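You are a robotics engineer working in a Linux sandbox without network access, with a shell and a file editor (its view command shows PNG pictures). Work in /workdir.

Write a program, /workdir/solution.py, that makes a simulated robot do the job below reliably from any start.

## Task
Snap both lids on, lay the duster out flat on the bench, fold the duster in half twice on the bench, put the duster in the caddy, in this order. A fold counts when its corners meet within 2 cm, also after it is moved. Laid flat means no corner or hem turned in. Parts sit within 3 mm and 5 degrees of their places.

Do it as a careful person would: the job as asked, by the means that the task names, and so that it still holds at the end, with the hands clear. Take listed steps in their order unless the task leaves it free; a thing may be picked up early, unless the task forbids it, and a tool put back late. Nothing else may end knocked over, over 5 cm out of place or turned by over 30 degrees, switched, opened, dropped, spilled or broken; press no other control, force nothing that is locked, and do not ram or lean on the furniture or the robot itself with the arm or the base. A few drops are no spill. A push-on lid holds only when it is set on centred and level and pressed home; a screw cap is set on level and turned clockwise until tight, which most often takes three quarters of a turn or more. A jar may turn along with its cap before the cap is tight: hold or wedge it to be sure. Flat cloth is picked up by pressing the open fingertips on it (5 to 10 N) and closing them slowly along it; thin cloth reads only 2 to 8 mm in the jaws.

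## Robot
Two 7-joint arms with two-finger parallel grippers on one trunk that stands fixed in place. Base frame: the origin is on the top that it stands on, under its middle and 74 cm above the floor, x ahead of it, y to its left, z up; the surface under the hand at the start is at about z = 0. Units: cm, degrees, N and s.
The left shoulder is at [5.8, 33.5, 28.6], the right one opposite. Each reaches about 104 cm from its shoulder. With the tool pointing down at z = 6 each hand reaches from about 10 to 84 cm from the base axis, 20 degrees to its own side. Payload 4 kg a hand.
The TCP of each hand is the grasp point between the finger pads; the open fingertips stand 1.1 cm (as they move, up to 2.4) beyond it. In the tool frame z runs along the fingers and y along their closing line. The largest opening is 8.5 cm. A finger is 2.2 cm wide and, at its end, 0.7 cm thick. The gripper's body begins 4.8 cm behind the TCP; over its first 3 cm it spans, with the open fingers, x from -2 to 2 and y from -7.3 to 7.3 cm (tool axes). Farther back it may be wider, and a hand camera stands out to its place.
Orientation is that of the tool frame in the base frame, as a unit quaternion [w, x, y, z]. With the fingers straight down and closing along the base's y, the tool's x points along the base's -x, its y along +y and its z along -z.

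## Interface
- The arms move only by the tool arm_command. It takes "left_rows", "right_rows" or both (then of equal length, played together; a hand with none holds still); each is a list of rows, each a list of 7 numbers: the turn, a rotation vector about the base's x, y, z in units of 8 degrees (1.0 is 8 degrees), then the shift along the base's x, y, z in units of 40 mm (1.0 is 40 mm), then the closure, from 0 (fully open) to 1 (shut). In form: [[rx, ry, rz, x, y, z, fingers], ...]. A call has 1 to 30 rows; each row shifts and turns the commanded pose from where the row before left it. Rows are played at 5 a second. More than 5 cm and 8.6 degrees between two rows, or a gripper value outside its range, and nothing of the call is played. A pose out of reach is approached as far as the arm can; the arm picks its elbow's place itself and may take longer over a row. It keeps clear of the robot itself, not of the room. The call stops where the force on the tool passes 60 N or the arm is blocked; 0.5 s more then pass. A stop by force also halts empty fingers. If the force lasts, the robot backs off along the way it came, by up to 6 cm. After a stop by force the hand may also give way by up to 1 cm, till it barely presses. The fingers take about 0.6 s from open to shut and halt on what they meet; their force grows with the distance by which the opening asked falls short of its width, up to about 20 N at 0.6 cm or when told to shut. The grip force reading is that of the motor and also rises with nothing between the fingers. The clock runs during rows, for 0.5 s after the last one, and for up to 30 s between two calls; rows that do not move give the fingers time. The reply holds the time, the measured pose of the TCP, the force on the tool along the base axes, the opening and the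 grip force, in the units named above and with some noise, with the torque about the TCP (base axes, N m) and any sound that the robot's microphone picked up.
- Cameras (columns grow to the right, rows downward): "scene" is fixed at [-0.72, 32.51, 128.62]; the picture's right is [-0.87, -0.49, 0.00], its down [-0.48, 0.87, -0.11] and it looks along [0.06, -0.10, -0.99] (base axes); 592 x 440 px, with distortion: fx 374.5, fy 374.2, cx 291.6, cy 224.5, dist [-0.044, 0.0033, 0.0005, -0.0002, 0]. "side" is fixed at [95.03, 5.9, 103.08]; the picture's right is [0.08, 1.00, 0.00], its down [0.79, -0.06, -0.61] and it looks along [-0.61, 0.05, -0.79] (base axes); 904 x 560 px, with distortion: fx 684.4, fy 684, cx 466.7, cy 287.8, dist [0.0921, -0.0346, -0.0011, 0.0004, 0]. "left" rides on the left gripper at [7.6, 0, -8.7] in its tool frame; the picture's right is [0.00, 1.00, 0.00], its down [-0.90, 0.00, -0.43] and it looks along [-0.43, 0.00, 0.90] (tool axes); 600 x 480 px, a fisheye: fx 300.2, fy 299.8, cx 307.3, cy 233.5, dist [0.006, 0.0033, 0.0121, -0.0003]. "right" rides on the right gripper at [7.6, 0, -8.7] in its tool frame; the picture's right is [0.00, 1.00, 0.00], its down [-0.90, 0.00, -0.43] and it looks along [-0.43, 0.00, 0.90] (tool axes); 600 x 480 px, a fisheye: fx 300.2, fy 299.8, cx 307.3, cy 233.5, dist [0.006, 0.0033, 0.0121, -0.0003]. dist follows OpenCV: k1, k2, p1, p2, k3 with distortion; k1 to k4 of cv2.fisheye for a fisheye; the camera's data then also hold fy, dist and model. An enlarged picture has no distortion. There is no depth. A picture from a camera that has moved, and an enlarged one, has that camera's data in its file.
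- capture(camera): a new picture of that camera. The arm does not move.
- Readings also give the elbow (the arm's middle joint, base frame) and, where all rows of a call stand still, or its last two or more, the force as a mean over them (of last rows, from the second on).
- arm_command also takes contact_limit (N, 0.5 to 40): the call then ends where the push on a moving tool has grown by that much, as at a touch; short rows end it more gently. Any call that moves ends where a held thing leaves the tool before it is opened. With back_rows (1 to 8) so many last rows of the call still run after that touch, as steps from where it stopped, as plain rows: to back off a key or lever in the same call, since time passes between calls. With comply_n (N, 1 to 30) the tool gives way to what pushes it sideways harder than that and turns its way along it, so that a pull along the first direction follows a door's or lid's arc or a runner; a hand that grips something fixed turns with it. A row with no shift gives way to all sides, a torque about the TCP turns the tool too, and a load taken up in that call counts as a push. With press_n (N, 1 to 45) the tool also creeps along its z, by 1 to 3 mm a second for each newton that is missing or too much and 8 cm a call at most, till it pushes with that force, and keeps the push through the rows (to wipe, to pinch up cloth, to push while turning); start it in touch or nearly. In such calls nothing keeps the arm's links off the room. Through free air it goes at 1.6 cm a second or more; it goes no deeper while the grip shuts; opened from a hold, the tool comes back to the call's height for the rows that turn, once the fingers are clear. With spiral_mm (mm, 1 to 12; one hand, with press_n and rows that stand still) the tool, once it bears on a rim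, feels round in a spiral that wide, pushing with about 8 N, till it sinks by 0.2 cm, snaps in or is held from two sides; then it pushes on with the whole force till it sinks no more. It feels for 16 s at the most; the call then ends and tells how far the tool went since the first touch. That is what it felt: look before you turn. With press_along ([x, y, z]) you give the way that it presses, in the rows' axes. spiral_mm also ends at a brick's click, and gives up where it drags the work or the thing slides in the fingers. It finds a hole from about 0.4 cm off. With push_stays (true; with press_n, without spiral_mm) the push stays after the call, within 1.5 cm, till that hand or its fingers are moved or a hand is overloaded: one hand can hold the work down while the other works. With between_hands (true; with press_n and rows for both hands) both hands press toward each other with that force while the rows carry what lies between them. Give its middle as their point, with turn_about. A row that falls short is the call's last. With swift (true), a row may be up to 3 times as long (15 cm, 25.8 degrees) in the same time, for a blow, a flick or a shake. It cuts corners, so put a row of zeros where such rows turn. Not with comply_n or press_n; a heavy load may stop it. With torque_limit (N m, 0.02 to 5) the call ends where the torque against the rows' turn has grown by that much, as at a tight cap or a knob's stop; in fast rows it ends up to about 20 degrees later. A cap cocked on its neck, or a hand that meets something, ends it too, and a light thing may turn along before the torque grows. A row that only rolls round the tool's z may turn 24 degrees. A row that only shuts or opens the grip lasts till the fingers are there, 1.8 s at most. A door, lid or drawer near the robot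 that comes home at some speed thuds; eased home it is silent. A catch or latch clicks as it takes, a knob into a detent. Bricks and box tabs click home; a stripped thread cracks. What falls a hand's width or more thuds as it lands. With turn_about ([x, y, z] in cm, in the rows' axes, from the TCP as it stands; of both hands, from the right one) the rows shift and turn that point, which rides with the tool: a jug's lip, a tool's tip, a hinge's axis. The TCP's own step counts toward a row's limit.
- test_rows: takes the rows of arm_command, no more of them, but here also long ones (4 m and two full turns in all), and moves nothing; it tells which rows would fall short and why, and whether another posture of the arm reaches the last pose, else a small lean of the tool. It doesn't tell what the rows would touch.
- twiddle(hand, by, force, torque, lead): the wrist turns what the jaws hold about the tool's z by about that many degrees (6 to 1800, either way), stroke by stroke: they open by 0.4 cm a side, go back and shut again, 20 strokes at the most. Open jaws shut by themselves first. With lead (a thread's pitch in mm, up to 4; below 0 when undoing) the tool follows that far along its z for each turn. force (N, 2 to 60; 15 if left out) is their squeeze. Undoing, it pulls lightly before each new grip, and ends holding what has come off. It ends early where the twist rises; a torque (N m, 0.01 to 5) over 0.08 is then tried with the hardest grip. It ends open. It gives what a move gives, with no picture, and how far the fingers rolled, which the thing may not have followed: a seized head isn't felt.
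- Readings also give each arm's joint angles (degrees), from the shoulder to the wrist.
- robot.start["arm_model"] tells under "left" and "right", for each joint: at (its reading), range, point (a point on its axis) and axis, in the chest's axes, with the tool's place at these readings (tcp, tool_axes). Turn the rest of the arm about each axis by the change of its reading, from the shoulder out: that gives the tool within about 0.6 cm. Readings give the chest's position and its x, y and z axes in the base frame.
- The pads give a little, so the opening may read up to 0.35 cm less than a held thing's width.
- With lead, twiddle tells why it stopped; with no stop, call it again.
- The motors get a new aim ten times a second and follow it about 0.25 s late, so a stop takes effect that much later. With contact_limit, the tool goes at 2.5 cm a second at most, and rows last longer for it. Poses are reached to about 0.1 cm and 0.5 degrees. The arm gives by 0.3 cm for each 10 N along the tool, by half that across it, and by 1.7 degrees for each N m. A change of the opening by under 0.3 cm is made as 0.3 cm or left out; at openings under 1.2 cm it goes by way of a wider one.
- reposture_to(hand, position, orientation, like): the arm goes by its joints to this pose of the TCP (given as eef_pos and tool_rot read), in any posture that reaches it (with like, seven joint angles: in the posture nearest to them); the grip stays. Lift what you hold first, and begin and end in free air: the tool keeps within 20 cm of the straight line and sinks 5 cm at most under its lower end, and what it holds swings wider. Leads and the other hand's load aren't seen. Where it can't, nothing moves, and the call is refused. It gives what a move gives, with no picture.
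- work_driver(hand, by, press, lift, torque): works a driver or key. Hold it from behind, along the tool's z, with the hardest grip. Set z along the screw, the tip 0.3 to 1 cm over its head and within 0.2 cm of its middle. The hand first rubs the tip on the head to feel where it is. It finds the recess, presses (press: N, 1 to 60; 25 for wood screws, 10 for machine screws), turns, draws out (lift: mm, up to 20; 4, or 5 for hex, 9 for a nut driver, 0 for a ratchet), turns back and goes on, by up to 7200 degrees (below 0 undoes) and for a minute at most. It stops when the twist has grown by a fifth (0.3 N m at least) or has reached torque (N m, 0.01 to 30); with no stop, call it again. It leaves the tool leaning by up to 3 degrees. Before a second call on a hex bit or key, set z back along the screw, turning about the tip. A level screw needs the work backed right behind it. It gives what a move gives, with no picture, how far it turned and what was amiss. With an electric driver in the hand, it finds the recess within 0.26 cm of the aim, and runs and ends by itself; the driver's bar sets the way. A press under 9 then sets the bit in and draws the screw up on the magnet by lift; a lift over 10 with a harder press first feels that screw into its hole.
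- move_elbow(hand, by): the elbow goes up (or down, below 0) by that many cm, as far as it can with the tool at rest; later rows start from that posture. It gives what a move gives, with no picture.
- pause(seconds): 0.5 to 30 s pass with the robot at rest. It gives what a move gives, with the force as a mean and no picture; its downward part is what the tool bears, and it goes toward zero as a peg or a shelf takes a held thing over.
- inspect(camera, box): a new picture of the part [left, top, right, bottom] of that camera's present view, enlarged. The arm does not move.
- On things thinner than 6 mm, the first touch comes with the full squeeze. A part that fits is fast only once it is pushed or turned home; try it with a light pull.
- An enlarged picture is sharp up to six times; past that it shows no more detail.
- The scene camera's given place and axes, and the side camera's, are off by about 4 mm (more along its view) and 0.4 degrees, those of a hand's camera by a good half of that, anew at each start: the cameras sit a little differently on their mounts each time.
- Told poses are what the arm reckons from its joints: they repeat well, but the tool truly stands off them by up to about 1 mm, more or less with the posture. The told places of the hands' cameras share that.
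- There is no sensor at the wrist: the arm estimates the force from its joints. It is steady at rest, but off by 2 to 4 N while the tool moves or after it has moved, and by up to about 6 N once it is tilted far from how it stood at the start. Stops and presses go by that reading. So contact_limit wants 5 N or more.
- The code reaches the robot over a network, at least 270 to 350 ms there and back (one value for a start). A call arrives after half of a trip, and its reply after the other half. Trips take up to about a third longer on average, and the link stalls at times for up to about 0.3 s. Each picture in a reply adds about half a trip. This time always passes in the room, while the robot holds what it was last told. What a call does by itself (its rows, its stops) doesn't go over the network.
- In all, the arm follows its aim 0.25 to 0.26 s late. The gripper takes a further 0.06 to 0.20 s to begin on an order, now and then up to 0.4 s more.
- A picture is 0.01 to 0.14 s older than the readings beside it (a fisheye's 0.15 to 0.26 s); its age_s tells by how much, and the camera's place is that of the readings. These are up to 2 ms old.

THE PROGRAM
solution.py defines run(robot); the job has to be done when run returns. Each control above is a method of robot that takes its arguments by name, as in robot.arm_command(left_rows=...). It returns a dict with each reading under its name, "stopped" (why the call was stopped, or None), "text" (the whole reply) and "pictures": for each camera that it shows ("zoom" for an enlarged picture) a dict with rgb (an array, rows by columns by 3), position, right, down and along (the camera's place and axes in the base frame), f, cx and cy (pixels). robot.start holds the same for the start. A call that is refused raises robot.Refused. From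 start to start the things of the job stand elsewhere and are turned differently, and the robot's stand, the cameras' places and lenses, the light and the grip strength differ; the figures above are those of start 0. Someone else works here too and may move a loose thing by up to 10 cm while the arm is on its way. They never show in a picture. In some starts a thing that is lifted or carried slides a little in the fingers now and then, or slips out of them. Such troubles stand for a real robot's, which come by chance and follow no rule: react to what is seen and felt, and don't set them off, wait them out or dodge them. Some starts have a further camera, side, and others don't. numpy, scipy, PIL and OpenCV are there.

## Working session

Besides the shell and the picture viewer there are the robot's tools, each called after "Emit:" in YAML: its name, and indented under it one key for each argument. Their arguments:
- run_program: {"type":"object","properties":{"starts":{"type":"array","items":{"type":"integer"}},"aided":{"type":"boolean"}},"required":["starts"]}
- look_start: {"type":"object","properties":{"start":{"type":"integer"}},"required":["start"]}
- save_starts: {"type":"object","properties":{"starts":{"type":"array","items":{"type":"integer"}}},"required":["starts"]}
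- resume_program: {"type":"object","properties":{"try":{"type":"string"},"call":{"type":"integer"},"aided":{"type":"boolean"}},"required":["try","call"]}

Start 0 reads:
clock: 0.0
left_eef_pos: [41.98, 57.4, 26.24]
left_tool_rot: [0.001, 0.0, 1.0, 0.0]
left_contact_force: [0.0, 0.0, 0.0]
left_ft_torque: [0.0, 0.0, 0.0]
left_gripper_width: 8.53
left_grip_force: 0.0
left_joint angles: [-19.0, 19.8, 21.3, 91.8, -7.6, 69.8, -138.2]
left_elbow: [19.48, 38.19, 68.09]
right_eef_pos: [37.58, 0.9, 25.35]
right_tool_rot: [0.0, -0.001, 1.0, 0.0]
right_contact_force: [0.0, 0.0, 0.0]
right_ft_torque: [0.0, 0.0, 0.0]
right_gripper_width: 8.53
right_grip_force: 0.1
right_joint angles: [44.9, 23.7, -3.0, 86.4, 1.3, 69.9, 132.0]
right_elbow: [18.4, -21.51, 67.11]
chest position: [-0.0, 0.01, 28.58]
chest axes: [[1.0, -0.0002, 0.0], [0.0002, 1.0, 0.0], [0.0, 0.0, 1.0]]
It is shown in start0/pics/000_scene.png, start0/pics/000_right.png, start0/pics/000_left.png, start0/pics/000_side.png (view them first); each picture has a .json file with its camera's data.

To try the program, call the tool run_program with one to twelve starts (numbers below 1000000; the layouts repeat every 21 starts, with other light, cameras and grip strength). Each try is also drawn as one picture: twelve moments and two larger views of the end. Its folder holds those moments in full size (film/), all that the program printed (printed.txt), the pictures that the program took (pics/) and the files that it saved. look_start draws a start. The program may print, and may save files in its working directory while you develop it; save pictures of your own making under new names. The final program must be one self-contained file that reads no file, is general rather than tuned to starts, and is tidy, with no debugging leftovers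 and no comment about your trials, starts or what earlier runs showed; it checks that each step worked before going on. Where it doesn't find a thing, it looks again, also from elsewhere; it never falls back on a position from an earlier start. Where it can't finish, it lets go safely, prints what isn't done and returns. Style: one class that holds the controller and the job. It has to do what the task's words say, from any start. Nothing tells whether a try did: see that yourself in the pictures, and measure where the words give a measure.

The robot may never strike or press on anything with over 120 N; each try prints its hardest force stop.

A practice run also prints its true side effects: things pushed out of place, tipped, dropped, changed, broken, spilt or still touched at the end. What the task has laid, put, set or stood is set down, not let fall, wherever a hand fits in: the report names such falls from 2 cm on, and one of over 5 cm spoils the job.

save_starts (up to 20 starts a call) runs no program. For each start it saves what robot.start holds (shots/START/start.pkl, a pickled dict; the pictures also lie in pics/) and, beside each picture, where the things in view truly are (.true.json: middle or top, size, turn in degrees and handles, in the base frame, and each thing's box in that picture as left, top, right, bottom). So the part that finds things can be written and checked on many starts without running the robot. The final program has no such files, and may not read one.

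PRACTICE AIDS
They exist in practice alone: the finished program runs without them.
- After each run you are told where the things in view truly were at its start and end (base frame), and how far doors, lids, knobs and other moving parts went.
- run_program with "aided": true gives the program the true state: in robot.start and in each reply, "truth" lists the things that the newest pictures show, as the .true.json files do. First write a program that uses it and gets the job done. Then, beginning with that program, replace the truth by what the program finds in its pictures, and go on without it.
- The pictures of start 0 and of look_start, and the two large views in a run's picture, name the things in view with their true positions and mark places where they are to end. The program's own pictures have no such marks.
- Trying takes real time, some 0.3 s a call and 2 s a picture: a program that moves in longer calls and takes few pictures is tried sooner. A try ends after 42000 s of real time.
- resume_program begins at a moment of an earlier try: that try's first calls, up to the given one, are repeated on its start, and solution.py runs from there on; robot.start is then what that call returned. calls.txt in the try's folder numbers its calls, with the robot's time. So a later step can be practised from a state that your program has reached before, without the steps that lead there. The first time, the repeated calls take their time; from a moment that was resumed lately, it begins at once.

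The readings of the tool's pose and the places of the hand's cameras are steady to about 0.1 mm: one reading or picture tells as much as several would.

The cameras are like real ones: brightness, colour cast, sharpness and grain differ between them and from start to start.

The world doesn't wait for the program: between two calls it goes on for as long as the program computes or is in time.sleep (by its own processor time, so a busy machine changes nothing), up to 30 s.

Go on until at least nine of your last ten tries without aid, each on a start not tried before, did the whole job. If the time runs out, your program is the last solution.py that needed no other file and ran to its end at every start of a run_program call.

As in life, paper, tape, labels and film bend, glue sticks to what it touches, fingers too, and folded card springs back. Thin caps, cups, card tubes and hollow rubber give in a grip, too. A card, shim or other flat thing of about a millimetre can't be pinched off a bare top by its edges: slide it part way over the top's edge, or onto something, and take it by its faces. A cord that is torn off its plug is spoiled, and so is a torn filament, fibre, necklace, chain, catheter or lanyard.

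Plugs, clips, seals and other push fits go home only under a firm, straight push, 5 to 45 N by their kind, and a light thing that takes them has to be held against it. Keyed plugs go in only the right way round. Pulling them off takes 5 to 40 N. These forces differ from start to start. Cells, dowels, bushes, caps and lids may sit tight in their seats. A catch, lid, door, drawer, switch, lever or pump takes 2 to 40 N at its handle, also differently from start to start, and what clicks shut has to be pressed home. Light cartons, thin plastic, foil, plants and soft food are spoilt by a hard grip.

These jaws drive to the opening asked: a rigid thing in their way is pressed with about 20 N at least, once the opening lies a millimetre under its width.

```bash
cd /workdir; ls -laR . | head -60; cat start0/pics/*.json; nproc; free -g; python3 -c "import numpy, scipy, cv2, PIL; print(numpy.__version__, scipy.__version__, cv2.__version__, PIL.__version__)"
```

```text
.:
total 16
drwxr-xr-x  4 agent agent 4096 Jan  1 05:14 .
drwxr-xr-x 22 root  root  4096 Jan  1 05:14 ..
drwxr-xr-x  2 agent agent 4096 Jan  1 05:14 pics
drwxr-xr-x  3 agent agent 4096 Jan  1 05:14 start0

./pics:
total 8
drwxr-xr-x 2 agent agent 4096 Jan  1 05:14 .
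drwxr-xr-x 4 agent agent 4096 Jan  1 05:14 ..

./start0:
total 12
drwxr-xr-x 3 agent agent 4096 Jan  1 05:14 .
drwxr-xr-x 4 agent agent 4096 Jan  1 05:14 ..
drwxr-xr-x 2 agent agent 4096 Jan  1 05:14 pics

./start0/pics:
total 1812
drwxr-xr-x 2 agent agent   4096 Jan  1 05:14 .
drwxr-xr-x 3 agent agent   4096 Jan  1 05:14 ..
-rw-r--r-- 1 agent agent    266 Jan  1  1970 000_left.json
-rw-r--r-- 1 agent agent 392471 Jan  1  1970 000_left.png
-rw-r--r-- 1 agent agent    265 Jan  1  1970 000_right.json
-rw-r--r-- 1 agent agent 357790 Jan  1  1970 000_right.png
-rw-r--r-- 1 agent agent    274 Jan  1  1970 000_scene.json
-rw-r--r-- 1 agent agent 388498 Jan  1  1970 000_scene.png
-rw-r--r-- 1 agent agent    269 Jan  1  1970 000_side.json
-rw-r--r-- 1 agent agent 685862 Jan  1  1970 000_side.png
{"position": [34.39, 57.45, 34.84], "right": [0.0009, 1.0, 0.0016], "down": [0.9016, -0.0014, 0.4324], "along": [0.4324, 0.001, -0.9016], "f": 300.2, "cx": 307.3, "cy": 233.5, "fy": 299.8, "dist": [0.006, 0.0033, 0.0121, -0.0003], "model": "fisheye", "age_s": 0.245}{"position": [30.04, 0.99, 34.03], "right": [-0.001, 1.0, 0.0003], "down": [0.9025, 0.0007, 0.4308], "along": [0.4307, 0.0007, -0.9025], "f": 300.2, "cx": 307.3, "cy": 233.5, "fy": 299.8, "dist": [0.006, 0.0033, 0.0121, -0.0003], "model": "fisheye", "age_s": 0.202}{"position": [-0.72, 32.51, 128.62], "right": [-0.873, -0.4877, 0.0], "down": [-0.4846, 0.8674, -0.1133], "along": [0.0553, -0.0989, -0.9936], "f": 374.5, "cx": 291.6, "cy": 224.5, "fy": 374.2, "dist": [-0.044, 0.0033, 0.0005, -0.0002, 0], "model": "radial", "age_s": 0.029}{"position": [95.03, 5.9, 103.08], "right": [0.078, 0.9969, 0.0], "down": [0.7878, -0.0617, -0.6129], "along": [-0.611, 0.0478, -0.7902], "f": 684.4, "cx": 466.7, "cy": 287.8, "fy": 684.0, "dist":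 [0.0921, -0.0346, -0.0011, 0.0004, 0], "model": "radial", "age_s": 0.05}2
               total        used        free      shared  buff/cache   available
Mem:               3           0           3           0           0           3
Swap:              0           0           0
2.3.5 1.16.1 4.12.0 12.3.0
```

View /workdir/start0/pics/000_scene.png

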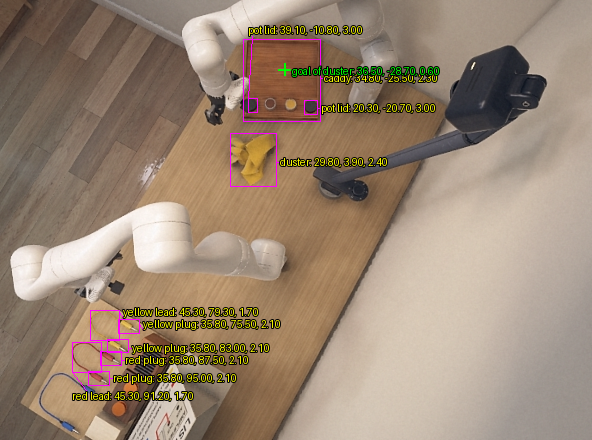

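View /workdir/start0/pics/000_side.png

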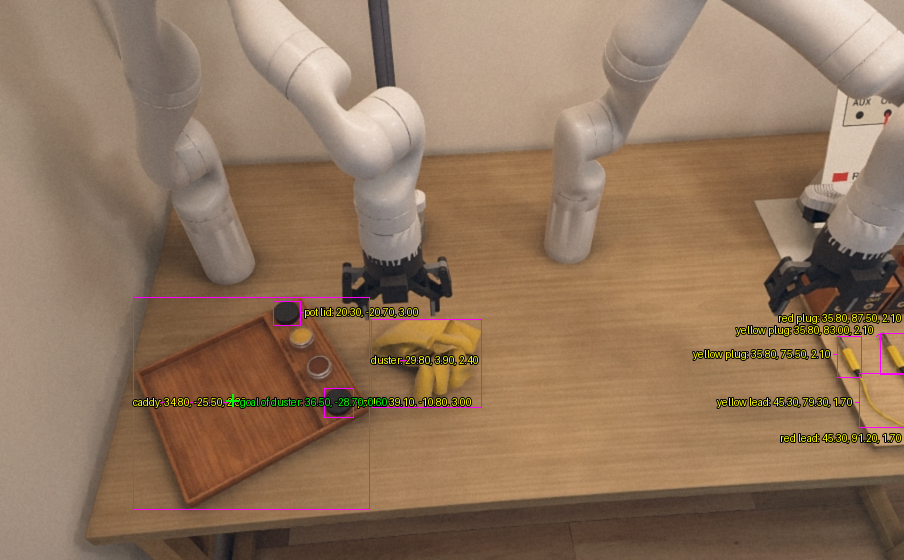

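View /workdir/start0/pics/000_left.png

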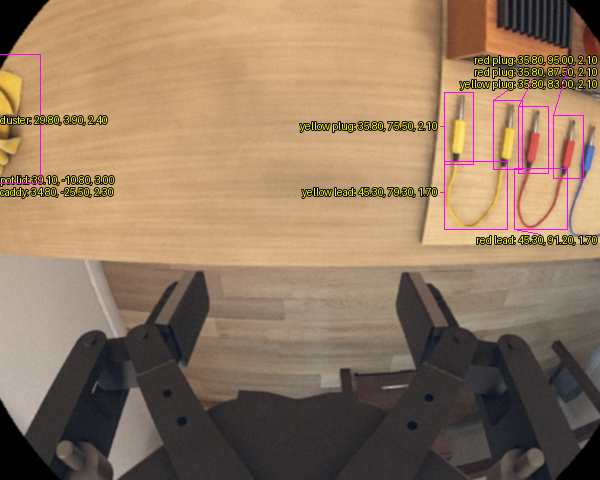

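View /workdir/start0/pics/000_right.png

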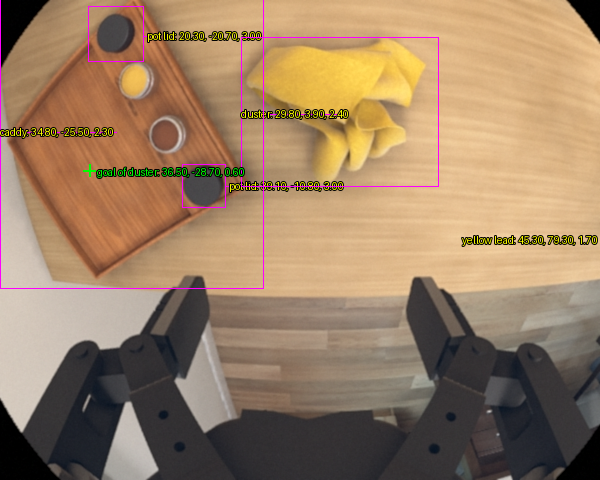

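Emit:
save_starts:
  starts: [0,1,2,3,4,5,6,7,8,9,10,11,12,13,14,15,16,17,18,19]

```text
shots/0: start.pkl, pics/000_scene.true.json, pics/000_right.true.json, pics/000_left.true.json, pics/000_side.true.json
shots/1: start.pkl, pics/000_scene.true.json, pics/000_right.true.json, pics/000_left.true.json, pics/000_side.true.json
shots/2: start.pkl, pics/000_scene.true.json, pics/000_right.true.json, pics/000_left.true.json, pics/000_side.true.json
shots/3: start.pkl, pics/000_scene.true.json, pics/000_right.true.json, pics/000_left.true.json, pics/000_side.true.json
shots/4: start.pkl, pics/000_scene.true.json, pics/000_right.true.json, pics/000_left.true.json, pics/000_side.true.json
shots/5: start.pkl, pics/000_scene.true.json, pics/000_right.true.json, pics/000_left.true.json, pics/000_side.true.json
shots/6: start.pkl, pics/000_scene.true.json, pics/000_right.true.json, pics/000_left.true.json, pics/000_side.true.json
shots/7: start.pkl, pics/000_scene.true.json, pics/000_right.true.json, pics/000_left.true.json, pics/000_side.true.json
shots/8: start.pkl, pics/000_scene.true.json, pics/000_right.true.json, pics/000_left.true.json, pics/000_side.true.json
shots/9: start.pkl, pics/000_scene.true.json, pics/000_right.true.json, pics/000_left.true.json, pics/000_side.true.json
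shots/10: start.pkl, pics/000_scene.true.json, pics/000_right.true.json, pics/000_left.true.json, pics/000_side.true.json
shots/11: start.pkl, pics/000_scene.true.json, pics/000_right.true.json, pics/000_left.true.json, pics/000_side.true.json
shots/12: start.pkl, pics/000_scene.true.json, pics/000_right.true.json, pics/000_left.true.json, pics/000_side.true.json
shots/13: start.pkl, pics/000_scene.true.json, pics/000_right.true.json, pics/000_left.true.json, pics/000_side.true.json
shots/14: start.pkl, pics/000_scene.true.json, pics/000_right.true.json, pics/000_left.true.json, pics/000_side.true.json
shots/15: start.pkl, pics/000_scene.true.json, pics/000_right.true.json, pics/000_left.true.json, pics/000_side.true.json
shots/16: start.pkl, pics/000_scene.true.json, pics/000_right.true.json, pics/000_left.true.json, pics/000_side.true.json
shots/17: start.pkl, pics/000_scene.true.json, pics/000_right.true.json, pics/000_left.true.json, pics/000_side.true.json
shots/18: start.pkl, pics/000_scene.true.json, pics/000_right.true.json, pics/000_left.true.json, pics/000_side.true.json
shots/19: start.pkl, pics/000_scene.true.json, pics/000_right.true.json, pics/000_left.true.json, pics/000_side.true.json
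```

```bash
cd /workdir; ls -R shots | head -40; cat shots/0/pics/*scene.true.json
```

```text
shots:
0
1
10
11
12
13
14
15
16
17
18
19
2
3
4
5
6
7
8
9

shots/0:
pics
start.pkl

shots/0/pics:
000_left.json
000_left.png
000_left.true.json
000_right.json
000_right.png
000_right.true.json
000_scene.json
000_scene.png
000_scene.true.json
000_side.json
000_side.png
000_side.true.json

{"time_s": 0.0, "things": [{"name": "pot lid", "centre": [20.3, -20.7, 3.0], "size": [4.5, 4.5, 1.5], "yaw": 28.0, "tilt": 0, "foot_top_z": [2.2, 3.7], "box": [304, 100, 317, 114]}, {"name": "pot lid", "centre": [39.1, -10.8, 3.0], "size": [4.5, 4.5, 1.5], "yaw": 28.0, "tilt": 0, "foot_top_z": [2.2, 3.7], "box": [248, 98, 257, 112]}, {"name": "duster", "centre": [29.8, 3.9, 2.4], "corners": [[39.7, 2.2, 0.1], [25.2, 14.1, 0.1], [23.0, 10.0, 0.6], [28.1, -5.6, 1.8]], "top_z": 7.6, "own_corners": [[34.2, 11.5, 0.1], [39.7, 2.2, 0.1], [26.8, 6.6, 5.6], [25.2, 14.1, 0.1]], "lies_open": 0.2, "box": [230, 133, 276, 186]}, {"name": "bench", "top": [16.5, 35.0, 0.0], "size": [162.0, 78.0], "yaw": -90.0}, {"name": "caddy", "top": [36.5, -28.7, 0.6], "size": [25.8, 21.6], "yaw": -152.0}, {"name": "yellow plug", "centre": [35.8, 75.5, 2.1], "size": [1.5, 1.5, 7.0], "yaw": 90.0, "tilt": 90, "foot_top_z": [1.4, 2.9], "box": [118, 319, 139, 333]}, {"name": "yellow lead", "centre": [45.3, 79.3, 1.7], "corners": [[47.6, 76.7, 1.6], [48.8, 81.0, 1.6], [40.3, 83.0, 2.1], [40.3, 75.5, 2.1]], "top_z": 2.1, "box": [90, 310, 119, 340]}, {"name": "caddy", "centre": [34.8, -25.5, 2.3], "size": [27.0, 30.0, 4.6], "yaw": 28.0, "tilt": 0, "foot_top_z": [0.0, 4.6], "box": [243, 39, 320, 121]}, {"name": "yellow plug", "centre": [35.8, 83.0, 2.1], "size": [1.5, 1.5, 7.0], "yaw": 90.0, "tilt": 90, "foot_top_z": [1.4, 2.9],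 "box": [107, 339, 128, 352]}, {"name": "red plug", "centre": [35.8, 87.5, 2.1], "size": [1.5, 1.5, 7.0], "yaw": 90.0, "tilt": 90, "foot_top_z": [1.4, 2.9], "box": [100, 351, 121, 365]}, {"name": "red lead", "centre": [45.3, 91.2, 1.7], "corners": [[48.1, 88.9, 1.6], [48.0, 93.5, 1.6], [40.3, 95.0, 2.1], [40.3, 87.5, 2.1]], "top_z": 2.1, "box": [72, 342, 101, 372]}, {"name": "red plug", "centre": [35.8, 95.0, 2.1], "size": [1.5, 1.5, 7.0], "yaw": 90.0, "tilt": 90, "foot_top_z": [1.4, 2.9], "box": [88, 371, 109, 385]}]}
```

Emit:
save_starts:
  starts: [20,21,22,23,24,25,26,27,28,29,30,31,32,33,34,35,36,37,38,39]

```text
shots/20: start.pkl, pics/000_scene.true.json, pics/000_right.true.json, pics/000_left.true.json, pics/000_side.true.json
shots/21: start.pkl, pics/000_scene.true.json, pics/000_right.true.json, pics/000_left.true.json, pics/000_side.true.json
shots/22: start.pkl, pics/000_scene.true.json, pics/000_right.true.json, pics/000_left.true.json, pics/000_side.true.json
shots/23: start.pkl, pics/000_scene.true.json, pics/000_right.true.json, pics/000_left.true.json, pics/000_side.true.json
shots/24: start.pkl, pics/000_scene.true.json, pics/000_right.true.json, pics/000_left.true.json, pics/000_side.true.json
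shots/25: start.pkl, pics/000_scene.true.json, pics/000_right.true.json, pics/000_left.true.json, pics/000_side.true.json
shots/26: start.pkl, pics/000_scene.true.json, pics/000_right.true.json, pics/000_left.true.json, pics/000_side.true.json
shots/27: start.pkl, pics/000_scene.true.json, pics/000_right.true.json, pics/000_left.true.json, pics/000_side.true.json
shots/28: start.pkl, pics/000_scene.true.json, pics/000_right.true.json, pics/000_left.true.json, pics/000_side.true.json
shots/29: start.pkl, pics/000_scene.true.json, pics/000_right.true.json, pics/000_left.true.json, pics/000_side.true.json
shots/30: start.pkl, pics/000_scene.true.json, pics/000_right.true.json, pics/000_left.true.json, pics/000_side.true.json
shots/31: start.pkl, pics/000_scene.true.json, pics/000_right.true.json, pics/000_left.true.json, pics/000_side.true.json
shots/32: start.pkl, pics/000_scene.true.json, pics/000_right.true.json, pics/000_left.true.json, pics/000_side.true.json
shots/33: start.pkl, pics/000_scene.true.json, pics/000_right.true.json, pics/000_left.true.json, pics/000_side.true.json
shots/34: start.pkl, pics/000_scene.true.json, pics/000_right.true.json, pics/000_left.true.json, pics/000_side.true.json
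shots/35: start.pkl, pics/000_scene.true.json, pics/000_right.true.json, pics/000_left.true.json, pics/000_side.true.json
shots/36: start.pkl, pics/000_scene.true.json, pics/000_right.true.json, pics/000_left.true.json, pics/000_side.true.json
shots/37: start.pkl, pics/000_scene.true.json, pics/000_right.true.json, pics/000_left.true.json, pics/000_side.true.json
shots/38: start.pkl, pics/000_scene.true.json, pics/000_right.true.json, pics/000_left.true.json, pics/000_side.true.json
shots/39: start.pkl, pics/000_scene.true.json, pics/000_right.true.json, pics/000_left.true.json, pics/000_side.true.json
```

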